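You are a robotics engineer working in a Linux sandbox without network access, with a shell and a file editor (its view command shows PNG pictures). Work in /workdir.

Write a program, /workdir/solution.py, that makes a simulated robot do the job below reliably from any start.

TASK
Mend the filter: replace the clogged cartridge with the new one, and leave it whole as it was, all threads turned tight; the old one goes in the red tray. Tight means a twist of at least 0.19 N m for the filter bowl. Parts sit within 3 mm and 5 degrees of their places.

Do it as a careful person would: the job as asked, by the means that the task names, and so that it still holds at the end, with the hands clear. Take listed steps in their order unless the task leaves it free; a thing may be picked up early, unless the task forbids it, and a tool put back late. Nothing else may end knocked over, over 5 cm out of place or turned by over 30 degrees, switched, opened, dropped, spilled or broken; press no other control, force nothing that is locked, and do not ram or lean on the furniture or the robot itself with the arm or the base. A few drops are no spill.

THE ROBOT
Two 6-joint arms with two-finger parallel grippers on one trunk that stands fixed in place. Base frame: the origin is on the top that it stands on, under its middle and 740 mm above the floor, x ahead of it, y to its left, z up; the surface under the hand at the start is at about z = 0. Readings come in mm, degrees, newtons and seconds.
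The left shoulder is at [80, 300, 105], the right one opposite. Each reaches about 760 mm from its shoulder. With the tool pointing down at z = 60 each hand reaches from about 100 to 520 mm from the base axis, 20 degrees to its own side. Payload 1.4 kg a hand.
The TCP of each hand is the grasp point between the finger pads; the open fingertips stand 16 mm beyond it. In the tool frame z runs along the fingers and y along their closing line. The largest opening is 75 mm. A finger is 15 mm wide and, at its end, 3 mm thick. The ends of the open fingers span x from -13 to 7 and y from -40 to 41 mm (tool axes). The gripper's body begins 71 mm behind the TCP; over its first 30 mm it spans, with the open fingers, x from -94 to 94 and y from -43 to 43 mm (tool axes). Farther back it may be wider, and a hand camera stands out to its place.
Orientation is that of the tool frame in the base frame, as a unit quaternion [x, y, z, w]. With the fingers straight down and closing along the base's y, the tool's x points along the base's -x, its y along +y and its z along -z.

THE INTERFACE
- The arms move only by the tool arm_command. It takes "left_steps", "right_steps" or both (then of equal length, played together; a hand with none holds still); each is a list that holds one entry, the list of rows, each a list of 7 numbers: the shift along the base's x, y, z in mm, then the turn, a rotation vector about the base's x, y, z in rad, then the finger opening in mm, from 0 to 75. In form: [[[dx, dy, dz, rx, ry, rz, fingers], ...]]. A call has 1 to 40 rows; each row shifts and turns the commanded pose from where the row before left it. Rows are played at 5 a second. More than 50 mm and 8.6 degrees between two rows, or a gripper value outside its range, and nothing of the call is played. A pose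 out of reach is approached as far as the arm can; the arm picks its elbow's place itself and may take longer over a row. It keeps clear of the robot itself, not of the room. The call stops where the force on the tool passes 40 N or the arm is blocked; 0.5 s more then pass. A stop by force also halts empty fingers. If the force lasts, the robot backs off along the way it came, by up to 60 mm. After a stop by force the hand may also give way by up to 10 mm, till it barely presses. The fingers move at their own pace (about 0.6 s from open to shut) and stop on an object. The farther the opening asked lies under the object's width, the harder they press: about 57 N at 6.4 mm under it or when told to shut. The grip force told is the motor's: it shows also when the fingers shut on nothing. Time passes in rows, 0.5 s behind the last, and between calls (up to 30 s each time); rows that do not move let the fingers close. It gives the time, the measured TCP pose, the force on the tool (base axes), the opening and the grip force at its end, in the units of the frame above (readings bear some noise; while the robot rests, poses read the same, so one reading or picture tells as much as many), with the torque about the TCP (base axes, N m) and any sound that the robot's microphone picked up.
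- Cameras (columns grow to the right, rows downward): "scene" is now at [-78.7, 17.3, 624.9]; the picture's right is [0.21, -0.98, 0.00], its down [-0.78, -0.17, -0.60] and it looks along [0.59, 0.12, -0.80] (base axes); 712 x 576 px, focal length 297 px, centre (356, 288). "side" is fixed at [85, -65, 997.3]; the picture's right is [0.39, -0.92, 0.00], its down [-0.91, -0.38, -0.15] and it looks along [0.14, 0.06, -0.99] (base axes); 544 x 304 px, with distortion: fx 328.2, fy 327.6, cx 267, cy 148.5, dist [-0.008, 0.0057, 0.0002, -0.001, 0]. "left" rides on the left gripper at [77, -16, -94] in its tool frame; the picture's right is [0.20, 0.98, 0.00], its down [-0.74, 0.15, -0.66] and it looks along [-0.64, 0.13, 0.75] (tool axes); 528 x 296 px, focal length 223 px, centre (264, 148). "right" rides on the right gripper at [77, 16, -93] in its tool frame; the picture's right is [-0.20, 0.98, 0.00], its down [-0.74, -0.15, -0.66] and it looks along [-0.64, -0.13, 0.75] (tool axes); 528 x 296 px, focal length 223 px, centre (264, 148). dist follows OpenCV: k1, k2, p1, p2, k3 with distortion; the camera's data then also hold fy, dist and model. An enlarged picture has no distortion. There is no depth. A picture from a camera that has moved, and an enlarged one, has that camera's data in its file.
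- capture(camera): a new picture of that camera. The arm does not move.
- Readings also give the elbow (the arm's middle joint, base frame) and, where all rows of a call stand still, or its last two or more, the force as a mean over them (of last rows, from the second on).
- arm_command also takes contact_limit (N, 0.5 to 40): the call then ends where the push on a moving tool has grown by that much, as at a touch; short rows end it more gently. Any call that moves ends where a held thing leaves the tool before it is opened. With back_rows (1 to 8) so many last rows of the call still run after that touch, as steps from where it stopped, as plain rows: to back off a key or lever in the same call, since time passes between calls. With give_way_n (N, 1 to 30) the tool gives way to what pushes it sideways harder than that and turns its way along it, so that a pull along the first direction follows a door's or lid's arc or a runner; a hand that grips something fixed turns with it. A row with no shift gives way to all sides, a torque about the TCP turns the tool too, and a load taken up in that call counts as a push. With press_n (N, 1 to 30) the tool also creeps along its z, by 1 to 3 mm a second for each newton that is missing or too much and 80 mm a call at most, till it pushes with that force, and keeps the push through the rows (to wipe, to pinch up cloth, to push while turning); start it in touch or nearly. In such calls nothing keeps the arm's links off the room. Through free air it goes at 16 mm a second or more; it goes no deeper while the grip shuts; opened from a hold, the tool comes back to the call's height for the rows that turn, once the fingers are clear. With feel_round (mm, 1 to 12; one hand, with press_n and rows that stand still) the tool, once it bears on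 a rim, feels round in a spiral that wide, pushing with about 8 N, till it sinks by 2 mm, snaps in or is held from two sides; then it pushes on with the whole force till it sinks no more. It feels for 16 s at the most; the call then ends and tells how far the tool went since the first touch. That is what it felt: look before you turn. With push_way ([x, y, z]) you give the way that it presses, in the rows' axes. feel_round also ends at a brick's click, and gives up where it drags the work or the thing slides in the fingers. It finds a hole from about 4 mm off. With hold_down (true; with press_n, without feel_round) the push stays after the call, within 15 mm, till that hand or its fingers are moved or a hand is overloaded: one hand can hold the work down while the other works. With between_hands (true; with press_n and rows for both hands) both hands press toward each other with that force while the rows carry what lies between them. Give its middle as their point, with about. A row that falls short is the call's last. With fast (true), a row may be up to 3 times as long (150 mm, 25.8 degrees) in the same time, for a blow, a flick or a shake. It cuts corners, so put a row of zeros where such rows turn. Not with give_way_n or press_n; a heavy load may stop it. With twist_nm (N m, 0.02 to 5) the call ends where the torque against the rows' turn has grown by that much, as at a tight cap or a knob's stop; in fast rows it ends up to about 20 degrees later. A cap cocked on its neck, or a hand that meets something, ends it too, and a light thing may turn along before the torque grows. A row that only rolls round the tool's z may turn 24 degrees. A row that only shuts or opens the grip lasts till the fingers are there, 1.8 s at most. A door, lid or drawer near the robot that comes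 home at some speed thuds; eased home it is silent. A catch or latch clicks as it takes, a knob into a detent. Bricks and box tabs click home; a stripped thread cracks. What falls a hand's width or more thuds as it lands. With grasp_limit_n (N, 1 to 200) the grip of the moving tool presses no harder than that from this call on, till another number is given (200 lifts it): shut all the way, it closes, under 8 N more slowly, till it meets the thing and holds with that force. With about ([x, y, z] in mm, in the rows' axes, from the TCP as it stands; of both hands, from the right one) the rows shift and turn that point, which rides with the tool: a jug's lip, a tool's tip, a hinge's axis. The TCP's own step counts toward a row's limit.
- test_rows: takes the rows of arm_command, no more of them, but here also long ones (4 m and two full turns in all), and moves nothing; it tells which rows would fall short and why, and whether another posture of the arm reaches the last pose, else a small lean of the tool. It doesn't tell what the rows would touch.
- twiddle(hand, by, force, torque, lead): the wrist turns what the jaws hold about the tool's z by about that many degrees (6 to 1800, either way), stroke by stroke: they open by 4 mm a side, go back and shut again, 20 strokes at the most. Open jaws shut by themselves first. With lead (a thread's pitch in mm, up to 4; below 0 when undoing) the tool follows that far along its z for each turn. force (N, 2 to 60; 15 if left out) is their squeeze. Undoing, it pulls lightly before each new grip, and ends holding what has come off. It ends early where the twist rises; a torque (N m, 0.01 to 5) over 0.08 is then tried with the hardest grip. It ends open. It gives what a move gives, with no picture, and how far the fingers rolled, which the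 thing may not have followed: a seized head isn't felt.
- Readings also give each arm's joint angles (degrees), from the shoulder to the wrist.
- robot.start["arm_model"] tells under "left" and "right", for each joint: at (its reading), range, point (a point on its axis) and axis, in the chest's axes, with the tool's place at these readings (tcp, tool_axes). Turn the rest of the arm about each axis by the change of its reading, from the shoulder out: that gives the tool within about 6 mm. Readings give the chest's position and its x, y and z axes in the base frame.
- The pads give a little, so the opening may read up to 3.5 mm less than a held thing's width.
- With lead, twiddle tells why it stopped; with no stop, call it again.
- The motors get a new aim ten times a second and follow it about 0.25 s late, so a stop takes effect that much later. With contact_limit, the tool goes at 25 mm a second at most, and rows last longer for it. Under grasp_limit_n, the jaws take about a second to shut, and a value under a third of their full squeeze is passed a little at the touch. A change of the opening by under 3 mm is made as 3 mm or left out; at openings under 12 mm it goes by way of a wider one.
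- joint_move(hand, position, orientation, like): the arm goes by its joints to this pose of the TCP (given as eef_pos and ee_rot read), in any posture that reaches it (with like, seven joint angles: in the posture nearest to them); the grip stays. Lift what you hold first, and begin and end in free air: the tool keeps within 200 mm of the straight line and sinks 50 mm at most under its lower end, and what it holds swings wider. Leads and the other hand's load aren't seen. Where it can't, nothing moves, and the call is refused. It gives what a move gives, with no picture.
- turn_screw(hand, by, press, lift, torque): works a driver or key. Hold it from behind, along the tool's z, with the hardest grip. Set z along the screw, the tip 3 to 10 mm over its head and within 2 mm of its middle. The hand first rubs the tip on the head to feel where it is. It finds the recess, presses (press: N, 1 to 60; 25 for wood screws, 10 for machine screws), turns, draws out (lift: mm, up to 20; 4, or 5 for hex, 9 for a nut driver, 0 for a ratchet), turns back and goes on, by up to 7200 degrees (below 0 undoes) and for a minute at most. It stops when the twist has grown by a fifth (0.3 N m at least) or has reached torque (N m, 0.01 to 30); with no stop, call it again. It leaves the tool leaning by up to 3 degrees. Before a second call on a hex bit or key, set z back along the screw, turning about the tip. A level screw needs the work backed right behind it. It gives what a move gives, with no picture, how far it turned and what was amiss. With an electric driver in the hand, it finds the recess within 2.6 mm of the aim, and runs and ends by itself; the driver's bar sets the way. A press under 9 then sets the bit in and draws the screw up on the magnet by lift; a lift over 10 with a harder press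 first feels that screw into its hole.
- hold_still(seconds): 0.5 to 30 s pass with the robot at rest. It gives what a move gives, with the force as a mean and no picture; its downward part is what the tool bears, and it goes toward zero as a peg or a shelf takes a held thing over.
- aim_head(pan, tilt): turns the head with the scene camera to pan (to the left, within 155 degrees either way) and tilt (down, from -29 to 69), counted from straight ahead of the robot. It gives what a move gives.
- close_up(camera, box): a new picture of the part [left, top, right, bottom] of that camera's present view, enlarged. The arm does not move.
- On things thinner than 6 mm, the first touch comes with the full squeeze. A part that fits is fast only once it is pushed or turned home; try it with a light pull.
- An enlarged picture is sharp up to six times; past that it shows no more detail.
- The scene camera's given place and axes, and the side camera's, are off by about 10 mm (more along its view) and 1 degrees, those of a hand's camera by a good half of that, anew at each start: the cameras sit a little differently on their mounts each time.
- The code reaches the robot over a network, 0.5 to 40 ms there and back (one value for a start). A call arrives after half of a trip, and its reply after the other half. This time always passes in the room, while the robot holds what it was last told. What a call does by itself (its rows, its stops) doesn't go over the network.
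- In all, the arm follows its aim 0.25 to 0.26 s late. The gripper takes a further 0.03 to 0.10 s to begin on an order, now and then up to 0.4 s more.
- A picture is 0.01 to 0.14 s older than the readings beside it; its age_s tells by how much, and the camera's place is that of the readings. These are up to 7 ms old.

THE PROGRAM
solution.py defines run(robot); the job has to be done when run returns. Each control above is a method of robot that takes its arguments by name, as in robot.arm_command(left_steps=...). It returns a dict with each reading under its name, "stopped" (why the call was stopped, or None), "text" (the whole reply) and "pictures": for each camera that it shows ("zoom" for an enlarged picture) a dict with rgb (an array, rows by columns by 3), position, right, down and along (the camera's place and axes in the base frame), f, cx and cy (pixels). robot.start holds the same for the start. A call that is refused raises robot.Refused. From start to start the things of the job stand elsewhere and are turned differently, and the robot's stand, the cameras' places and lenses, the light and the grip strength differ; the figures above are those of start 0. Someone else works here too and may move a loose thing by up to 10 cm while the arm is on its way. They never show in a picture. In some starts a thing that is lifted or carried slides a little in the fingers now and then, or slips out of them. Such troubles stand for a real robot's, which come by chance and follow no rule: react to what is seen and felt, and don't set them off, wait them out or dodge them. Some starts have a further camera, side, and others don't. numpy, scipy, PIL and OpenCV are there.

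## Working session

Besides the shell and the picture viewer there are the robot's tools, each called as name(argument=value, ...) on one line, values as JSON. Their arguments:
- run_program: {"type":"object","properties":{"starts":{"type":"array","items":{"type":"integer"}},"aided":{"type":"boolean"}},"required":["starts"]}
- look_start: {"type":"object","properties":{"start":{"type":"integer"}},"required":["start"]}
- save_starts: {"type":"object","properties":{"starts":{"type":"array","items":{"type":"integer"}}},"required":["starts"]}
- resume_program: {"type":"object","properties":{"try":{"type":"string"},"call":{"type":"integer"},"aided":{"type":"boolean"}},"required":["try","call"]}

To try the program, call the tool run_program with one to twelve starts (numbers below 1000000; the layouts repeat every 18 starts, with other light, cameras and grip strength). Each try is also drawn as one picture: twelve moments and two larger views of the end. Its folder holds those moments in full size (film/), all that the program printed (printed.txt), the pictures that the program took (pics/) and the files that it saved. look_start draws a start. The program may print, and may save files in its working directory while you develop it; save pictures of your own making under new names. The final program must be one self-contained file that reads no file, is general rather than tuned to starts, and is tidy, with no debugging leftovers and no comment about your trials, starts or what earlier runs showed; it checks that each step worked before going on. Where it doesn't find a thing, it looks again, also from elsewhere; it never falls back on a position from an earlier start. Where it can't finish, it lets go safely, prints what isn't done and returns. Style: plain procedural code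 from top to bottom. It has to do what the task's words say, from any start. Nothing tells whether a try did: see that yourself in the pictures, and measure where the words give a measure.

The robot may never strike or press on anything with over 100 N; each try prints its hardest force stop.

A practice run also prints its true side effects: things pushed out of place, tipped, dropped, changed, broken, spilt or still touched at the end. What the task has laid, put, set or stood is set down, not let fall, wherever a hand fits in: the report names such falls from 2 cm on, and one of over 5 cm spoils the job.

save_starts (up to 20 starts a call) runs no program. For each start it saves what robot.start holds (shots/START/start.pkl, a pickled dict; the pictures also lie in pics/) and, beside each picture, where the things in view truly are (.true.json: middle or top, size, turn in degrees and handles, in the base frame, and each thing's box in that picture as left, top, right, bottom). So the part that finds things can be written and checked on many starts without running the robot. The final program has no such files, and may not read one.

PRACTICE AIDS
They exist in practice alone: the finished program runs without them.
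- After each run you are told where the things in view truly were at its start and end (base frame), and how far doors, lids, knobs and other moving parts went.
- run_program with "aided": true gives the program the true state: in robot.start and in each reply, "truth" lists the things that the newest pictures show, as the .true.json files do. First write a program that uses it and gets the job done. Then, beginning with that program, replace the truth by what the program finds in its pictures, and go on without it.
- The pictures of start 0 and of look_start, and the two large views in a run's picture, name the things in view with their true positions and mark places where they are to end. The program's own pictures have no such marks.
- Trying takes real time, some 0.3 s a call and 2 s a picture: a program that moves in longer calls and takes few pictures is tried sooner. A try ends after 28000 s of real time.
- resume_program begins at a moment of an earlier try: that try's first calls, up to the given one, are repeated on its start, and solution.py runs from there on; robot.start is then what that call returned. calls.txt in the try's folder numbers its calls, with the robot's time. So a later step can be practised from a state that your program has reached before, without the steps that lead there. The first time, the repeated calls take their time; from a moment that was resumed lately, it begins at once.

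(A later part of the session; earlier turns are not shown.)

```bash
cd /workdir; cat src/4_motion.py src/5_find.py
```

```text
# ---------------------------------------------------------------- keeping clear

def held_by(hand):
    return [part for part in PARTS if part in S and hand in holders(part)]


def holding(hand):
    return S[hand]["opening"] == 0 and width(hand) > 22


def rims(parts):
    """Points round the ends of these parts."""
    return np.vstack([carry(place(part), lathe((SIZE[part][0], 0), SIZE[part])[::2]) for part in parts])


def skin(hand, opening, load=True):
    """Points on the gripper, its camera and what it holds, in the tool frame."""
    finger = np.array([(6, 3, 16), (-5, 3, 16), (6, 7, -11), (-17, 2, 2), (-37, 3, -20), (6, 14, -27),
                       (6, 21, -43), (-25, 12, -43), (-58, 3, -43), (6, 25, -60), (-70, 22, -70)]) + (0, opening / 2, 0)
    points = [finger, finger * (1, -1, 1), box((-94, -60, -25, 20), range(-60, 61, 30), (-71,)),
              box((65, 90), (-28, 0, 28), (-82, -106))]
    if load and held_by(hand):
        points.append(carry(inverse(place(hand)), rims(held_by(hand))))
    return np.vstack(points)


def posts(without=()):
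    """All that stands on the bench, as upright posts: x, y, radius and top."""
    rows = [(*S["trunk"], 60, 700)]
    fixed = dict(head=[(0, 0, 36, 72), (0, 50, 20, 52), (0, -50, 20, 52), (0, 40, 68, 25), (0, -40, 68, 25)],
                 tray=[(x, y, 42, 42) for x in (-32, 32) for y in (-32, 32)],
                 board=[(x, y, 6, 24) for x, y in PEGS] + [(60, y, 130, 120) for y in (-460, 460)])
    for name, members in fixed.items():
        if name in S and name not in without:
            rows += [(*carry(place(name), (x, y, 0))[:2], radius, top) for x, y, radius, top in members]
    for part in PARTS:
        if part in S and part not in without and holders(part)[-1] not in HANDS:
            radius, height = SIZE[part]
            top = rims([part])[:, 2].max()
            rows += [(*carry(place(part), (0, 0, share * height))[:2], radius, top) for share in (0.1, 0.5, 0.9)]
    return np.array(rows)


def room(points, things):
    """The least distance from these points to those posts."""
    beside = np.linalg.norm(points[:, None, :2] - things[:, :2], axis=2) - things[:, 2]
    return np.maximum(beside, points[:, None, 2] - things[:, 3]).min()


def in_tray(points):
    return "tray" in S and (np.abs(carry(inverse(place("tray")), points)[..., :2]) < 60).all(axis=-1)


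def ground(points):
    """The height of the bench, the board or the tray's floor under these points."""
    height = BOARD_TOP * (np.abs(carry(inverse(place("board")), points)[..., :2]) < (130, 300)).all(axis=-1)
    plate = (np.abs(carry(inverse(place("head")), points)[..., :2]) < (50, 80)).all(axis=-1)
    return height + PLATE * plate + TRAY_FLOOR * in_tray(points)


def possible(hand, pose, rise, without, opening):
    """Whether the gripper fits in at this pose and the arm can rise straight from it."""
    local = skin(hand, opening, load=False)
    points = carry(pose, local)
    return ((points[:, 2] - ground(points) > 0.08 * np.hypot(local[:, 0], local[:, 2])).all()
            and room(points, posts(without)) > 8
            and all(leeway(hand, joints_for(hand, above(pose, height))) > 2.5 for height in (rise, 0, rise / 2)))


# ---------------------------------------------------------------- moving

def row_between(old, new, opening):
    return [float(v) for v in (*(new[:3, 3] - old[:3, 3]), *np.radians(turn_between(new, old)), opening)]


def drive(paths, pace=1.0, **options):
    """Play each hand's list of joint angles. Gives the reason if the call was stopped."""
    tracks = {}
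    for hand, path in paths.items():
        corners = [solve(hand, S[hand]["aim"], S[hand]["joints"]), *path]
        tracks[hand] = np.vstack([np.linspace(*pair, 6, endpoint=False) for pair in zip(corners, path)] + [path[-1]])
    if min(margin(hand, track) for hand, track in tracks.items()) < -90:
        raise Trouble("a pose is out of reach")
    need = 1e-6
    for hand, track in tracks.items():
        poses = [forward(hand, joints)[0] for joints in track]
        rows = np.array([row_between(*pair, 0) for pair in zip(poses, poses[1:])])
        need = np.maximum(need, np.max([np.linalg.norm(rows[:, :3], axis=1) / 30, np.linalg.norm(rows[:, 3:6], axis=1) / 0.11,
                                        np.abs(np.diff(track, axis=0)).max(axis=1) / 7], axis=0))
    clock = np.r_[0, np.cumsum(need)] / pace
    count = int(clock[-1]) + 1
    marks = np.interp(np.arange(1, count + 1) / count * clock[-1], clock, range(len(clock)))
    for chunk in np.array_split(marks, count // 40 + 1):
        steps, aims = {}, {}
        for hand, track in tracks.items():
            low, high = S[hand]["range"].T
            joints = np.column_stack([np.interp(chunk, range(len(track)), column) for column in track.T])
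            poses = [S[hand]["aim"]] + [forward(hand, np.clip(j, low + 1.2, high - 1.2))[0] for j in joints]
            steps[hand + "_steps"] = [[row_between(*pair, S[hand]["opening"]) for pair in zip(poses, poses[1:])]]
            aims[hand] = poses[-1]
        take_reply(S["robot"].arm_command(**steps, **options))
        stopped = S["reply"]["stopped"] or ("out of reach" if "out of reach" in S["reply"]["text"] else None)
        for hand in tracks:
            S[hand]["aim"] = read_pose(hand) if stopped else aims[hand]
        if stopped:
            S["caution"] += 6 * ("robot's body" in S["reply"]["text"])
            for hand in tracks:
                S[hand].update(goal=S[hand]["joints"], lead=np.zeros(6))
            return stopped
    return None


def must(stopped):
    if stopped:
        raise Trouble(stopped)


def straight(hand, pose, count):
    """Joint angles along the straight way from the hand's last goal to this pose."""
    joints = S[hand]["goal"]
    old, path = true_pose(hand, joints), []
    for share in np.arange(1, count + 1) / count:
        between = frame(old[:3, 3] + share * (pose[:3, 3] - old[:3, 3]),
                        turn_by(share * turn_between(pose, old)) @ old[:3, :3])
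        joints = joints_for(hand, between, joints)
        path.append(joints)
    if margin(hand, np.array(path)) < -1:
        raise Trouble("a pose is out of reach")


def yielding(hand, force):
    """How far the command must lie beyond the goal for the soft joints to press with this force."""
    pose, points, axes = forward(hand, S[hand]["goal"])
    return np.cross(axes, pose[:3, 3] - points) @ np.asarray(force, float) / 1000 / STIFFNESS


def glide(hand, pose, pace=0.5):
    path = straight(hand, pose, 4)
    S[hand]["goal"] = path[-1]
    must(drive({hand: path + S[hand]["lead"]}, pace))


def press(hand, force):
    must(drive({hand: [S[hand]["goal"] + S[hand]["lead"] + yielding(hand, force)]}, 0.2))


def reach(hand, pose, within=1.2):
    """Glide through free air, then make up for what the joints lag."""
    glide(hand, pose)
    arm = S[hand]
    for _ in range(4):
        now = place(hand)
        if np.linalg.norm(pose[:3, 3] - now[:3, 3]) < within and np.linalg.norm(turn_between(pose, now)) < 0.7 * within:
            break
        arm["lead"] = np.clip(arm["lead"] + 0.8 * (arm["goal"] - arm["joints"]), -2, 2)
        must(drive({hand: [arm["goal"] + arm["lead"]]}))


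def travel(hand, pose):
    """Go up as far as the things on the way ask, across and down to this pose."""
    goal = joints_for(hand, pose)
    if margin(hand, goal) < 0:
        raise Trouble("a pose is out of reach")
    points, things = skin(hand, width(hand)), posts()
    ends = np.array([S[hand]["joints"], goal])
    for height in range(35, 200, 15):
        for end in ends:
            while carry(true_pose(hand, end), points)[:, 2].min() < height and margin(hand, end) > -2:
                end[1] -= 0.5
        swept = np.vstack([carry(true_pose(hand, joints), points) for joints in np.linspace(*ends, 25)])
        if room(swept, things) > 16 and swept[:, 2].min() > 28:
            break
    middle = ends.mean(axis=0)
    for _ in range(5):
        if min(leeway(hand, joints) for end in ends for joints in np.linspace(middle, end, 5)[:-1]) < 2:
            middle[2] -= 4
    S[hand].update(goal=goal, lead=np.zeros(6))
    must(drive({hand: [ends[0], middle, ends[1], goal]}))


def set_fingers(hand, opening, force=200):
    S[hand]["opening"] = opening
    rows = [[0.0] * 6 + [float(opening)]] * 2
    take_reply(S["robot"].arm_command(**{hand + "_steps": [rows]}, grasp_limit_n=force))


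def rest(hand):
    """Take an empty hand out of the way of the other one and of the head camera."""
    side = np.sign(S[hand]["points"][0, 1])
    point = S[hand]["points"][0] * (1, 1, 0) + turn(UP, 15 * side) @ (230, 0, 240)
    if np.linalg.norm(place(hand)[:3, 3] - point) > 30 and not holding(hand):
        travel(hand, frame(point, tool_axes(15 * side, 25)))


# ---------------------------------------------------------------- finding the filter and the tray

def blobs(picture, cue, level):
    _, _, stats, centres = cv2.connectedComponentsWithStats((cue_image(picture, cue, 1.0) > level).astype(np.uint8))
    return [centres[i] for i in np.argsort(-stats[:, 4]) if i and stats[i, 4] > 20]


def around(name, border):
    """Points that enclose a thing, for an enlarged picture."""
    points = carry(place(name), np.vstack([piece["points"] for piece in solids(name)]))
    return np.vstack([points + step for step in box(*[(-border, border)] * 3)])


def fit(picture, name, groups, holder, spread, pivot=None, hunt=24, enough=0.45):
    """Fit a thing to the picture, starting from the best of each group of poses in its holder's frame,
    and keep the best fit. If the thing isn't there, all stays as it was."""
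    before, results = dict(S), []
    for poses in groups:
        S.update(x=before["x"].copy(), P=before["P"].copy())
        scores = []
        for pose in poses:
            assume(name, pose, holder, spread, pivot)
            line = outline(picture, riders(name), 4)
            scores.append(-1 if line is None else best_shift(picture, line, hunt)[1])
        assume(name, poses[int(np.argmax(scores))], holder, spread, pivot)
        results.append((observe(picture, riders(name), hunt, enough), dict(S)))
    share, best = max(results, key=lambda result: result[0])
    S.clear()
    S.update(best if share >= enough else before)
    return share >= enough


def find_filter():
    picture = take_picture("scene")
    for pixel in blobs(picture, "blue", 0.12):
        point = on_plane(picture, pixel, 40)[0] * (1, 1, 0)
        if 120 < point[0] < 480 and abs(point[1]) < 300:
            poses = [frame(point, turn(UP, angle)) @ frame((44.5, 0, 0)) for angle in range(0, 360, 5)]
            assume("board", poses[0], None, np.zeros(6))
            assume("head", frame((-44.5, 0, 0)), "board", [0.6, 0.6, 0.01, 0.01, 0.01, 0.4])
            if fit(picture, "board", [poses], None, [10, 10, 0.01, 0.05, 0.05, 4], point, 8, 0.3):
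                observe(take_picture("scene", around("board", 10)), riders("board"), enough=0.4)
                return True
    return False


def find_tray(camera):
    picture = take_picture(camera)
    for pixel in blobs(picture, "red", 0.25):
        point = on_plane(picture, pixel, 30)[0]
        if 50 < point[0] < 550 and abs(point[1]) < 500:
            point[2] = min(ground(point), BOARD_TOP)
            poses = [inverse(place("board")) @ frame(point, turn(UP, angle)) for angle in range(0, 90, 10)]
            if fit(picture, "tray", [poses], "board", [10, 10, 0.01, 0.05, 0.05, 8], hunt=8):
                return True
    return False


def look(hand):
    """Set the arm's errors right by a picture of the filter and its board."""
    doubt("board", [0.1, 0.1, 0, 0, 0, 0.03])
    doubt("head", [0.15, 0.15, 0, 0, 0, 0.05])
    unsure = np.diag(S["P"])[SLOT[hand]][3:9].max() > 1
    hunt, enough = (60, 0.7) if unsure else (0, 0.55)
    return observe(take_picture(hand), ["head", "board"], hunt, enough) >= enough


def look_from(hand, swing, back, height, lean):
    centre = place("head")[:3, 3]
    heading = bearing(hand, centre) + swing
    rest(other(hand))
    for more in range(0, 24, 3):
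        pose = frame(centre + turn(UP, heading) @ (-back, 0, height), tool_axes(heading, lean + more))
        if leeway(hand, joints_for(hand, pose)) > 2.5:
            travel(hand, pose)
            return look(hand)
    return False


def calibrate(hand):
    if observe(take_picture(hand), [hand], hunt=14) < 0.5:
        raise Trouble("the fingers were not seen")
    seen = 0
    for view in ((0, 130, 170, 28), (45, 70, 190, 12), (-45, 70, 190, 12), (0, 70, 180, 10),
                 (25, 130, 200, 22), (-25, 130, 200, 22), (0, 100, 220, 16)):
        seen += look_from(hand, *view)
        if seen == 4:
            return
    raise Trouble("the filter was not seen from the hand")


# ---------------------------------------------------------------- finding the parts

def spins(part, pose):
    """The bowl's ribs may stand at any angle."""
    return [pose @ frame(axes=turn(UP, angle)) for angle in (range(0, 45, 4) if part == "bowl" else (0,))]


def masked_cue(picture, part):
    """The part's cue, blanked where the filter and the other parts are."""
    names = [name for name in ("head",) + PARTS if name in S and name not in riders(part)]
    mask = np.zeros(picture["rgb"].shape[:2], np.uint8)
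    for name, pose in zip(names, in_view(picture, names)):
        for piece in solids(name):
            cv2.fillConvexPoly(mask, cv2.convexHull(project(picture, carry(pose, piece["points"])).astype(np.int32)), 1)
    return np.where(mask, np.float32("nan"), cue_image(picture, SHAPES[part][0]["cue"], 1.2))


def stand_out(picture, image, part, middles, axis):
    """How well the outline of a part with this axis would suit the image at each of these places."""
    view = inverse(place(picture["camera"]))
    middles, axis = carry(view, middles), view[:3, :3] @ axis
    across = np.cross(axis, middles)
    across /= np.linalg.norm(across, axis=1, keepdims=True)
    basis = np.stack([across, np.cross(across, axis), -np.sign(middles @ axis)[:, None] * axis], axis=1)
    half = [(np.cos(a), np.sin(a), 1) for a in np.linspace(0, np.pi, 7)] + [(1, 0, z) for z in np.linspace(-0.7, 0.7, 5)]
    rim, size = np.vstack([half, np.negative(half)]), np.array(SIZE[part])[[0, 0, 1]] * (1, 1, 0.5)
    inside, outside = (sample(image, project(picture, middles[:, None] + rim * (size + border) @ basis)) for border in (-3.5, 3.5))
    edges = np.nan_to_num((inside - outside) / (np.abs(inside - outside) + 0.04), nan=0.2)
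    return (edges.mean(axis=1) + np.minimum(*np.split(edges, 2, axis=1)).mean(axis=1)) / 2


def likely_poses(picture, part):
    """For the best few places, the part's best standing and lying pose there, in the board's frame."""
    spots = carry(place("board"), box(range(-270, 191, 5), range(-400, 401, 5), (0,)))
    spots = spots[spots[:, 0] > 60]
    spots[:, 2] = ground(spots)
    ways = [np.eye(3)] + [turn(UP, angle) @ turn((0, 1, 0), 90) for angle in range(0, 180, 15)]
    radius, height = SIZE[part]
    lifts, image = [height / 2] + [radius] * 12, masked_cue(picture, part)
    scores = np.array([stand_out(picture, image, part, spots + lift * UP, way[:, 2]) for way, lift in zip(ways, lifts)])
    for _ in range(6):
        near = np.linalg.norm(spots - spots[scores.max(axis=0).argmax()], axis=1) < 45
        best = scores[:, near].max(axis=1)
        if best.max() < 0.2:
            return
        yield [inverse(place("board")) @ frame(spots[near][scores[k, near].argmax()] + lifts[k] * UP, ways[k]) @ frame(-height / 2 * UP)
               for k in (0, 1 + best[1:].argmax())]
        scores[:, near] = -1


def look_at(camera, part, poses=None, enough=0.45):
    """Whether a loose part is about where it is thought to be, or at one of these poses on the board."""
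    poses = poses or [inverse(place("board")) @ place(part)]
    points = np.vstack([carry(place("board") @ pose, lathe((SIZE[part][0] + 20, -20), np.add(SIZE[part], 20))) for pose in poses])
    middle = carry(poses[0], SIZE[part][1] / 2 * UP)
    groups = [spins(part, pose) for pose in poses]
    return fit(take_picture(camera, points), part, groups, "board", [6, 6, 0.5, 0.7, 0.7, 6], middle, 36, enough)


def look_on_head(camera, part, enough=0.4):
    """Whether a part stands on the filter's head, in its place or up to a centimetre over it."""
    groups = [spins(part, frame((SEAT[part] + rise) * UP)) for rise in (0, 4.5, 9)]
    points = carry(place("head") @ groups[0][0], lathe((SIZE[part][0] + 12, -10), np.add(SIZE[part], 20)))
    play = 1.5 if part == "bowl" else 0.6
    return fit(take_picture(camera, points), part, groups, "head", [play, play, 3, play, play, 4], None, 8, enough)


def look_in_hand(hand, part):
    """Find how the part sits in the fingers now: it may have slid or swung."""
    if not holding(hand):
        raise Trouble("the %s slipped out of the fingers" % NAMES[part])
    grip, pivot, down = inverse(place(hand)) @ place(part), PINCH * UP, -place(hand)[2, :3] * (1, 0, 1)
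    moved = [frame(pivot + slide * down, turn((0, 1, 0), swing)) @ frame(-pivot) @ grip
             for slide in (0, -4, 4, 8, 13) for swing in (0, -4, 4, -9, 9, -15, 15)]
    return fit(take_picture(hand, around(part, 12)), part, [[grip], moved], hand, [2, 0.7, 2.5, 1, 3, 2], pivot, 12, 0.4)


def find_part(camera, part):
    rival = {"old": "new", "new": "old"}.get(part)
    if (rival is None or S[rival]["holder"] != "head") and look_on_head(camera, part, 0.55):
        return True
    picture = take_picture(camera, around("board", 70) if camera == "scene" else None)
    for poses in likely_poses(picture, part):
        poses += [poses[1] @ frame(shift * UP) for shift in (-10, 10)]
        if part == "bowl" or len(riders(part)) > 1:
            poses += [pose @ flipped(part) for pose in poses]
        if look_at(camera, part, poses, 0.5):
            return True
    return False


def search(name):
    """Look for the tray or a part with the head camera, and then from each hand."""
    for camera in ("scene",) + HANDS:
        if camera == "scene":
            rest("left")
            rest("right")
        else:
            look_from(camera, 0, 200, 260, 10)
        if find_tray(camera) if name == "tray" else find_part(camera, name):
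            return
    raise Trouble("the %s was not found" % NAMES[name])
```

```bash
cd /workdir; sed -n 1,330p src/6_job.py
```

```text
# ---------------------------------------------------------------- picking up and setting down

DEPTH = {"bowl": 21, "cap": 5, "old": 19, "new": 19}  # how far from its end a part is gripped
SQUEEZE = {"bowl": 30, "cap": 50, "old": 30, "new": 25}
SWINGS = (0, 20, -20, 40, -40, 60, -60, 80, -80)


def span(part):
    return min(75, 2 * SIZE[part][0] + 26)


def base_of(part):
    """The cap and the old cartridge move as one until they are pulled apart."""
    return S[part]["holder"] if S[part]["holder"] in PARTS else part


def upright(part):
    return place(part)[2, 2] > 0.7


def pinch_pose(point, heading, lean):
    axes = tool_axes(heading, lean)
    return frame(point - PINCH * axes[:, 2], axes)


def grip_pose(part, heading, lean):
    """A standing part is taken by its upper end, a lying one by its foot with the camera over its top."""
    pose = place(part)
    if abs(pose[2, 2]) < 0.7:
        heading = np.degrees(np.arctan2(-pose[1, 2], -pose[0, 2]))
    return pinch_pose(carry(pose, UP * (SIZE[part][1] - DEPTH[part] if upright(part) else DEPTH[part])), heading, lean)


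def hover_height(part):
    return DEPTH[part] + 24


def plan_grip(part, rise, hands, goal=None):
    """The hand, heading and lean at which to take a part: upright as may be, rather with the first hand,
    and so that it can be brought to the goal, which is a spot and a height over it."""
    without = PARTS if "head" in holders(part) else riders(base_of(part))
    leans = range(10 if abs(place(part)[2, 2]) > 0.7 else 1, 38, 3)
    for lean, hand in sorted(itertools.product(leans, hands), key=lambda pair: pair[0] + 10 * hands.index(pair[1])):
        for swing in SWINGS:
            heading = bearing(hand, place(part)[:3, 3]) + swing
            pose = grip_pose(part, heading, lean)
            if possible(hand, pose, max(rise, hover_height(part)) + 5, without, span(part)):
                if goal is None or plan_release(hand, part, inverse(pose) @ place(part), *goal, 15) is not None:
                    return hand, heading, lean
                break
    raise Trouble("the %s is out of reach" % NAMES[part])


def pick(part, rise, hands, goal=None):
    base = base_of(part)
    hand, heading, lean = plan_grip(part, rise, hands, goal)
    rest(other(hand))
    set_fingers(hand, span(part))
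    travel(hand, above(grip_pose(part, heading, lean), hover_height(part)))
    look(hand)
    if not (look_on_head(hand, base) if S[base]["holder"] == "head" else look_at(hand, base)):
        raise Trouble("the %s is not where it was" % NAMES[base])
    pose = grip_pose(part, heading, lean)
    reach(hand, above(pose, hover_height(part) - 8), 3)
    reach(hand, above(pose, 4), 2)
    reach(hand, pose)
    set_fingers(hand, 0, SQUEEZE[part])
    if abs(width(hand) - 2 * SIZE[part][0] + 1) > 4:
        raise Trouble("the fingers missed the %s" % NAMES[part])
    take_in_hand(hand, base)
    glide(hand, above(pose, rise))
    return hand


def take_in_hand(hand, part):
    """The closing fingers have centred the part between them."""
    grip = inverse(place(hand)) @ place(part)
    grip[1, 3] = 0
    assume(part, frame(axes=aligning(grip[:3, 2], grip[:3, 2] * (1, 0, 1))) @ grip, hand, [2, 1, 2, 1.5, 2, 1.5])


def resting(part, axes, spot):
    """The pose, standing or lying, nearest to these axes at which a part rests on this spot."""
    axis = axes[:, 2]
    axes = aligning(axis, axis * ((0, 0, 1) if abs(axis[2]) > 0.7 else (1, 1, 0))) @ axes
    low = (carry(inverse(place(part)), rims(riders(part))) @ axes[2]).min()
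    return frame(spot - (*axes[:2, 2] * SIZE[part][1] / 2, low), axes)


def release_pose(part, grip, spot, heading):
    return resting(part, tool_axes(heading) @ grip[:3, :3], spot) @ inverse(grip)


def plan_release(hand, part, grip, spot, rise, spare=0):
    """A heading at which the hand can set the part down on this spot, or None."""
    without = PARTS if spot[2] > 50 else riders(part)
    for swing in SWINGS:
        heading = bearing(hand, spot) + swing
        if possible(hand, release_pose(part, grip, spot, heading), max(rise, hover_height(part)) + spare, without, span(part)):
            return heading
    return None


def grip_of(part):
    return inverse(place(S[part]["holder"])) @ place(part)


def hover_over(part, spot, rise):
    hand = S[part]["holder"]
    heading = plan_release(hand, part, grip_of(part), spot, rise)
    if heading is None:
        raise Trouble("the place for the %s is out of reach" % NAMES[part])
    rest(other(hand))
    travel(hand, above(release_pose(part, grip_of(part), spot, heading), rise))
    return heading


def let_go(part, holder, pose):
    hand = S[part]["holder"]
    set_fingers(hand, max(map(span, riders(part))))
    assume(part, inverse(place(holder)) @ pose, holder, [1.5, 1.5, 0.5, 0.5, 0.5, 2])
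    glide(hand, above(true_pose(hand, S[hand]["goal"]), hover_height(part)))
    look(hand)


def set_down(part, holder, spot):
    """Set a held part down on a spot of the board or the tray."""
    hand = S[part]["holder"]
    heading = hover_over(part, carry(place(holder), spot), 30)
    look(hand)
    if holder == "tray":
        if not fit(take_picture(hand), "tray", [[grip_of("tray")]], "board", [6, 6, 0.01, 0.05, 0.05, 4], enough=0.3):
            raise Trouble("the tray is not where it was")
    look_in_hand(hand, part)
    pose = release_pose(part, grip_of(part), carry(place(holder), spot), heading)
    reach(hand, above(pose, 9), 3)
    reach(hand, above(pose, 1), 2)
    press(hand, -3 * UP)
    press(hand, -1 * UP)
    middle = carry(place(part), SIZE[part][1] / 2 * UP)
    let_go(part, "board", resting(part, place(part)[:3, :3], np.r_[middle[:2], ground(middle)]))
    if not look_at(hand, part):
        raise Trouble("the %s did not stay where it was set" % NAMES[part])


def park(part):
    """Set a held part down on a free spot of the board, not hidden behind another."""
    hand, things = S[part]["holder"], posts()
    local = box(range(-100, 91, 15), range(-270, 271, 15), (BOARD_TOP,))
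    spots = carry(place("board"), local)
    free = np.array([room(spot[None], things) for spot in spots]) - SIZE[part][0]
    in_sight = np.array([room(np.linspace(spot, place("scene")[:3, 3], 30), things) for spot in spots]) > SIZE[part][0]
    out, way, apart = (np.linalg.norm((spots - point)[:, :2], axis=1)
                       for point in (S[hand]["points"][0], place(hand)[:3, 3], place(other(hand))[:3, 3]))
    free[(apart < 200) & holding(other(hand))] = 0
    for index in np.argsort(0.05 * np.abs(out - 290) + 0.03 * way - np.minimum(free, 45) - 20 * in_sight)[:80]:
        if free[index] > 8 and plan_release(hand, part, grip_of(part), spots[index], 30, 15) is not None:
            return set_down(part, "board", local[index])
    raise Trouble("there is no free spot for the %s" % NAMES[part])


# ---------------------------------------------------------------- both hands on one part

def ease(hand, pose):
    """How well the arm can take this pose and back away from it, clear of the things on the bench."""
    joints = joints_for(hand, pose)
    if margin(hand, joints) < 0:
        return -99
    clear = room(carry(pose, skin(hand, 75, load=False)), posts()) - 15
    return min(20, clear, leeway(hand, joints), leeway(hand, joints_for(hand, pose @ frame(-70 * UP), joints)))


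def plan_meeting(hand, end):
    """Where the hand is to hold out a free end, and the other hand's pose on that end."""
    side, helper, plans = np.sign(S[hand]["points"][0, 1]), other(hand), []
    mine, turns = inverse(end) @ place(hand), range(0, 360, 30)
    its = [pinch_pose(np.zeros(3), angle, 10) for angle in turns]
    near = carry(mine, skin(hand, width(hand), load=False))
    gaps = [np.linalg.norm(near[:, None] - carry(pose, skin(helper, 60, load=False)), axis=2).min() for pose in its]
    for ahead, toward, slope in itertools.product((230, 270, 310), (90, 115, 140), (90, 60)):
        offer = frame((ahead, -30 * side, 215), turn(UP, -toward * side) @ turn((0, 1, 0), slope))
        takes = [ease(helper, offer @ pose) for pose in its]
        for k, angle in enumerate(turns):
            pose = offer @ frame(axes=turn(UP, angle)) @ mine
            merits = np.minimum(ease(hand, pose), np.minimum(np.roll(takes, -k), gaps))
            plans.append((merits.max() + 0.01 * slope, pose, its[merits.argmax()]))
    merit, pose, grip = max(plans, key=lambda plan: plan[0])
    if merit < 2:
        raise Trouble("the hands cannot meet")
    return pose, grip


def meet(hand, part):
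    """Hold out the part's far end and let the other hand grip it."""
    base, helper = base_of(part), other(hand)
    look_in_hand(hand, base)
    top_free = part == "cap" and base == "old" or (inverse(place(part)) @ place(hand))[2, 3] < SIZE[part][1] / 2
    end = (np.eye(4) if top_free else flipped(part)) @ frame((SIZE[part][1] - DEPTH[part]) * UP)
    mine, its = plan_meeting(hand, place(part) @ end)
    rest(helper)
    travel(hand, mine)
    reach(hand, mine, 2)
    look_in_hand(hand, base)
    set_fingers(helper, 75)
    travel(helper, place(part) @ end @ its @ frame(-70 * UP))
    seen = 0
    for back, hunt in ((70, 40), (36, 16)):
        reach(helper, place(part) @ end @ its @ frame(-back * UP), 2.5)
        seen += observe(take_picture(helper, around(base, hunt)), riders(base), hunt, 0.4) >= 0.4
    if not seen:
        raise Trouble("the other hand does not see the %s" % NAMES[part])
    reach(helper, place(part) @ end @ its @ frame(-6 * UP), 2)
    reach(helper, place(part) @ end @ its)
    set_fingers(helper, 0, 50)
    if abs(width(helper) - 2 * SIZE[part][0] + 1) > 4:
        raise Trouble("the other hand missed the %s" % NAMES[part])


def back_off(hand, distance):
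    glide(hand, true_pose(hand, S[hand]["goal"]) @ frame(-distance * UP))


def pull_apart(hand, part):
    """The hand holds the cap or the old cartridge; the other hand takes this part off it."""
    helper, kept = other(hand), "cap" if part == "old" else "old"
    meet(hand, part)
    set_fingers(hand, 0, 50)
    axis = place("old")[:3, 2] * (1 if part == "cap" else -1)
    poses = {name: inverse(place(who)) @ place(name) for name, who in ((kept, hand), (part, helper))}
    gap = (place(helper) - place(hand))[:3, 3] @ axis
    for force in range(4, 35, 3):
        must(drive({who: [S[who]["goal"] + S[who]["lead"] + yielding(who, way * force * axis)]
                    for who, way in ((helper, 1), (hand, -1))}, 0.2))
        if (place(helper) - place(hand))[:3, 3] @ axis > gap + 16:
            break
    else:
        raise Trouble("the cap does not come off")
    for name, who in ((kept, hand), (part, helper)):
        assume(name, poses[name], who, [2, 1, 2, 2, 2, 2])
    for who in HANDS:
        back_off(who, 45)


def stand_up(part):
    """Pass a lying or overturned part to the other hand, which stands it on the board."""
    if part in ("old", "new") and place(part)[:2, 2] @ place(part)[:2, 3] > 0:
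        assume(part, grip_of(part) @ flipped(part), S[part]["holder"], [3, 3, 1, 2, 2, 4])
    hand = pick(part, 50, HANDS)
    meet(hand, part)
    set_fingers(hand, 75)
    take_in_hand(other(hand), part)
    back_off(hand, 55)
    park(part)


# ---------------------------------------------------------------- the bowl's thread

STROKE = 70  # the hand turns from this far on one side to as far on the other
SINK = 1.2  # how far the bowl goes along its thread in a stroke
PULL = 9  # how far the hand is told to rise while it unscrews; the soft arm makes a light pull of it
TIGHT = 0.4  # N m as read at the wrist, friction included


def turning_pose(hand, height, swing):
    centre = place("head")[:3, 3]
    return frame(centre + height * UP, tool_axes(bearing(hand, centre) + swing))


def swing_to(hand, height, swing, pace, **options):
    """Turn the upright hand about the filter's axis."""
    now = true_pose(hand, S[hand]["goal"])
    start = np.array([now[2, 3], turn_between(now, turning_pose(hand, height, 0))[2]])
    path = [S[hand]["goal"]]
    for between in np.linspace(start, (height, swing), int(abs(swing - start[1]) / 10) + 2)[1:]:
        path.append(joints_for(hand, turning_pose(hand, *between), path[-1]))
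    S[hand]["goal"] = path[-1]
    return drive({hand: np.array(path[1:]) + S[hand]["lead"]}, pace, **options)


def over_bowl(hand, height):
    """The most upright pose that the hand can take at this height over the filter."""
    centre = place("head")[:3, 3]
    poses = [pinch_pose(centre + height * UP, bearing(hand, centre), lean) for lean in range(45)]
    return next((pose for pose in poses if margin(hand, joints_for(hand, pose)) > 2), poses[-1])


def straddle():
    """Bring the better placed hand's open fingers down round the bowl. Gives the hand and its height."""
    _, hand, height = max((min(6, *(margin(hand, joints_for(hand, turning_pose(hand, height + 10, swing)))
                                    for swing in (-STROKE, 0, STROKE))) + 0.1 * height, hand, height)
                          for hand in HANDS for height in (84, 90, 96))
    rest(other(hand))
    set_fingers(hand, 75)
    travel(hand, over_bowl(hand, 175))
    if not (look(hand) and look_on_head(hand, "bowl")):
        raise Trouble("the bowl was not seen on the filter")
    reach(hand, over_bowl(hand, 158), 2)
    reach(hand, over_bowl(hand, 125), 2)
    reach(hand, turning_pose(hand, height + 5, 0), 2)
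    look(hand)
    return hand, height


def grip_bowl(hand, height, swing):
    must(swing_to(hand, height, swing, 1.25))
    reach(hand, turning_pose(hand, height, swing), 1.8)
    set_fingers(hand, 0, 35)
    if abs(width(hand) - 55) > 4:
        raise Trouble("the fingers missed the bowl")


def leave_bowl(hand, height):
    set_fingers(hand, 75)
    must(swing_to(hand, height + 5, 0, 1.25))
    glide(hand, over_bowl(hand, 125))
    glide(hand, over_bowl(hand, 175))
    look(hand)


def unscrew():
    """Turn the bowl back, pulling lightly, till it rises from its thread."""
    hand, height = straddle()
    for stroke in range(16):
        grip_bowl(hand, height, -STROKE)
        low = place(hand)[2, 3]
        must(swing_to(hand, low + PULL, -STROKE, 0.5))
        blocked = swing_to(hand, low + PULL, STROKE, 1.0 if stroke else 0.5, twist_nm=0.65)
        if blocked or place(hand)[2, 3] > low + SINK + 1.5:
```

```bash
cd /workdir; sed -n 331,800p src/6_job.py
```

```text
            pose = true_pose(hand, S[hand]["goal"])
            glide(hand, above(pose, low + PULL + 4 - pose[2, 3]))
            free = place(hand)[2, 3] > low + 6
            glide(hand, above(pose, low - pose[2, 3]))
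            if free:
                S["thread"] = "free"
                assume("bowl", frame(THREAD_START * UP), "head", [0.5, 0.5, 1, 0.5, 0.5, 2])
                return leave_bowl(hand, height)
        set_fingers(hand, 75)
    raise Trouble("the bowl does not come loose")


def twist(hand):
    return S["reply"][hand + "_wrist_torque"][2]


def tighten_on(hand, height):
    """Finish a stroke in small steps. Gives whether the bowl became tight."""
    swing = turn_between(place(hand), turning_pose(hand, height, 0))[2]
    while swing > -STROKE - 2:
        swing -= 3 if twist(hand) > 0.15 else 8
        must(swing_to(hand, height, swing, 0.5))
        if twist(hand) > TIGHT:
            take_reply(S["robot"].hold_still(seconds=0.5))
            if twist(hand) > TIGHT - 0.05:
                return True
    return False


def screw_down():
    """Gives whether the bowl went down its thread and became tight."""
    hand, height = straddle()
    S["thread"] = "started"
    for stroke in range(16):
        level = height + max(SINK, 5 - SINK * stroke)
        grip_bowl(hand, level, STROKE)
        if swing_to(hand, level - SINK, -STROKE, 0.8, twist_nm=0.17) and tighten_on(hand, level - SINK):
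            leave_bowl(hand, height)
            if not (look_on_head(hand, "bowl") and seated("bowl")):
                rest(hand)
                if not (look_on_head("scene", "bowl") and seated("bowl")):
                    return False
            S["thread"] = "tight"
            return True
        set_fingers(hand, 75)
    leave_bowl(hand, height)
    return False


# ---------------------------------------------------------------- fitting the parts

CLEAR = {"new": 20, "cap": 17, "bowl": 72}  # how far over its place a part is still free
PUSHES = {"new": (3, 7, 12), "cap": (3, 7, 12, 17, 22, 27), "bowl": (3, 5)}


def seated(part, height=None):
    if S[part]["holder"] != "head":
        return False
    pose, slack = grip_of(part), 4.5 if part == "bowl" else 2.8
    return np.linalg.norm(pose[:3, 3] - (height or SEAT[part]) * UP) < slack and pose[2, 2] > np.cos(np.radians(1.6 * slack))


def dipped(pose, ahead, height, tilt):
    """The hand's pose with the cap moved ahead and up from its place and its near rim dipped."""
    foot, across = (pose @ grip_of("cap"))[:3, 3], pose[:3, 1]
    return frame(foot + ahead * np.cross(across, UP) + height * UP, turn(across, -tilt)) @ frame(-foot) @ pose


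def hook_on(hand, pose):
    """The cap has hardly any play, so it is put on aslant, which centres the cartridge in it, and then
    straightened. Gives whether it went over the cartridge."""
    reach(hand, dipped(pose, -0.5, CLEAR["cap"] + 4, 21), 1.5)
    reach(hand, dipped(pose, -0.5, CLEAR["cap"], 21), 0.8)
    for ahead, tilt in ((-0.5, 21), (2.5, 21), (2.5, 0)):
        glide(hand, dipped(pose, ahead, -1, tilt), 0.25)
    left = place(hand)[2, 3] - pose[2, 3]
    if left < 6.2:
        reach(hand, above(pose, left - 0.5), 1.5)
    return left < 6.2


def lower_in(hand, part, pose):
    """Lower a held part straight toward its place. Gives whether nothing was in the way."""
    reach(hand, above(pose, CLEAR[part]), 1)
    for height in np.arange(CLEAR[part], 0, -16)[1:]:
        glide(hand, above(pose, height), 0.3)
        if place(hand)[2, 3] > pose[2, 3] + height + 6:
            return False
    return True


def press_home(hand, part, pose):
    glide(hand, pose, 0.2)
    for force in PUSHES[part]:
        press(hand, -force * UP)
    press(hand, -2 * UP)
    return place(hand)[2, 3] < pose[2, 3] + (2.8 if part == "cap" else 4)


def fit_part(part, height):
    if not upright(part):
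        stand_up(part)
    rise = CLEAR[part] + 8
    hand = pick(part, rise if S[part]["holder"] == "head" else 30, by_distance("tray")[::-1], (carry(place("head"), height * UP), rise))
    look_in_hand(hand, part)
    heading = hover_over(part, carry(place("head"), height * UP), rise)
    for miss in ((0, 0), (0, 0), (2, 0), (-1, 2), (-1, -2), (1, 2), (1, -2), (-2, 0)):
        look(hand)
        look_in_hand(hand, part)
        pose = release_pose(part, grip_of(part), carry(place("head"), (*miss, height)), heading)
        if (hook_on(hand, pose) if part == "cap" else lower_in(hand, part, pose)) and press_home(hand, part, pose):
            let_go(part, "head", frame(carry(place("head"), height * UP), aligning(place(part)[:3, 2], UP) @ place(part)[:3, :3]))
            if look_on_head(hand, part) and seated(part, height):
                return
            raise Trouble("the %s does not sit in its place" % NAMES[part])
        glide(hand, above(pose, rise))
    raise Trouble("the %s does not go in" % NAMES[part])


def by_distance(name):
    return sorted(HANDS, key=lambda hand: np.linalg.norm(S[hand]["points"][0] - place(name)[:3, 3]))


# ---------------------------------------------------------------- the job

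def cap_on_old():
    assume("cap", frame((SEAT["cap"] - SEAT["old"]) * UP), "old", [0.2, 0.2, 0.2, 0.3, 0.3, 0.01])


def survey():
    """Find the filter, the arms' errors, the tray and the new cartridge."""
    forget()
    for pan in (0, 25, -25):
        if find_filter():
            break
        S["robot"].aim_head(pan=pan, tilt=55)
        S["views"]["scene"] = take_picture("scene")
        forget()
    else:
        raise Trouble("the filter was not found")
    for part in ("bowl", "old"):
        assume(part, frame(SEAT[part] * UP), "head", [0.3, 0.3, 0.3, 0.3, 0.3, 2])
    cap_on_old()
    for hand in HANDS:
        rest(hand)
    for hand in HANDS:
        calibrate(hand)
    search("tray")
    search("new")


def lose(part):
    assume(part, frame((-900, 0, 0)), "board", np.ones(6))


def withdraw(hand):
    """Take the hand straight away from where it worked, as far as its joints allow."""
    S[hand].update(goal=S[hand]["joints"], lead=np.zeros(6))
    pose = place(hand)
    way = UP if pose[2, 2] < -0.75 else -pose[:3, 2]
    for distance in range(int(np.clip(220 - pose[2, 3], 0, 80)) if way is UP else 60, 5, -10):
        if leeway(hand, joints_for(hand, frame(distance * way) @ pose, S[hand]["joints"])) > 2.5:
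            return glide(hand, frame(distance * way) @ pose)


def empty_hands():
    for hand in sorted(HANDS, key=lambda hand: len(held_by(hand))):
        if not (held_by(hand) and holding(hand)):
            for part in held_by(hand):
                lose(base_of(part))
            if S[hand]["opening"] == 0:
                set_fingers(hand, 75)
        withdraw(hand)
    for part in PARTS:
        if part in S and S[part]["holder"] in HANDS:
            park(part)


def take_stock():
    """Put down what is held, get out of the way and see where everything is."""
    empty_hands()
    for hand in HANDS:
        rest(hand)
    if observe(take_picture("scene", around("board", 10)), riders("board"), enough=0.4) < 0.4 and not find_filter():
        raise Trouble("the filter was not found")
    search("tray")
    covered = S["thread"] != "free"
    for part in PARTS:
        holder = S[part]["holder"]
        if holder in PARTS or holder == "head" and covered:
            continue
        if not (look_on_head("scene", part) if holder == "head" else look_at("scene", part)):
            lose(part)
            search(part)
        covered = covered or S[part]["holder"] == "head"


def remove_bowl():
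    if S["thread"] != "free":
        unscrew()
    if S["bowl"]["holder"] == "head":
        hand = pick("bowl", CLEAR["bowl"] + 8, by_distance("tray")[::-1])
        look_in_hand(hand, "bowl")
        park("bowl")


def remove_cap():
    """The old cartridge may come out with the cap; then both hands pull them apart."""
    first, second = ("cap", "old") if upright("old") else ("old", "cap")
    in_filter = S["old"]["holder"] == "head"
    hand = pick(first, 45, by_distance("tray")[::-1 if first == "cap" else 1])
    assume("cap", inverse(place(hand)) @ place("cap"), hand, [2, 1, 2, 1.5, 2, 1.5])
    if not (in_filter and look_on_head(hand, "old", 0.6)):
        cap_on_old()
        pull_apart(hand, second)
    for hand in HANDS:
        if S["old"]["holder"] == hand:
            discard_old()
        if S["cap"]["holder"] == hand:
            park("cap")


def discarded():
    return S["old"]["holder"] == "board" and in_tray(carry(place("old"), SIZE["old"][1] / 2 * UP))


def discard_old():
    if S["old"]["holder"] not in HANDS:
        pick("old", 45, by_distance("tray"), (carry(place("tray"), TRAY_FLOOR * UP), 45))
    set_down("old", "tray", TRAY_FLOOR * UP)


def mend():
    """Do what is still to be done."""
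    if not (seated("new") and seated("cap")):
        remove_bowl()
    if S["cap"]["holder"] == "old":
        remove_cap()
    if not discarded():
        discard_old()
    for part in ("new", "cap"):
        if not seated(part):
            fit_part(part, SEAT[part])
    if S["thread"] == "free" and not seated("bowl", THREAD_START):
        fit_part("bowl", THREAD_START)
    if S["thread"] != "tight" and not screw_down():
        remove_bowl()
        raise Trouble("the bowl did not take its thread")


def not_done():
    if "new" not in S:
        return ["the whole job"]
    checks = {"the old cartridge in the tray": discarded(), "the new cartridge in its place": seated("new"),
              "the cap on it": seated("cap"), "the bowl screwed tight": S["thread"] == "tight"}
    return [words for words, done in checks.items() if not done]


def give_up():
    """Set down what is held; failing that, lower it till it touches. Then open and back away."""
    try:
        empty_hands()
    except (Trouble, S["robot"].Refused):
        for hand in filter(holding, HANDS):
            rows = [[0, 0, -8, 0, 0, 0, 0]] * 30
            take_reply(S["robot"].arm_command(**{hand + "_steps": [rows]}, contact_limit=8))
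            set_fingers(hand, 75)
            S["robot"].arm_command(**{hand + "_steps": [[[0, 0, 15, 0, 0, 0, 75]] * 4]})
    print("Not done: " + ", ".join(not_done() or ["the last check"]))


def run(robot):
    begin(robot)
    for _ in range(ATTEMPTS):
        try:
            if "new" in S:
                take_stock()
            else:
                survey()
            if not not_done():
                print("The filter is mended.")
                return
            mend()
        except (Trouble, robot.Refused) as trouble:
            print(trouble)
    give_up()
```

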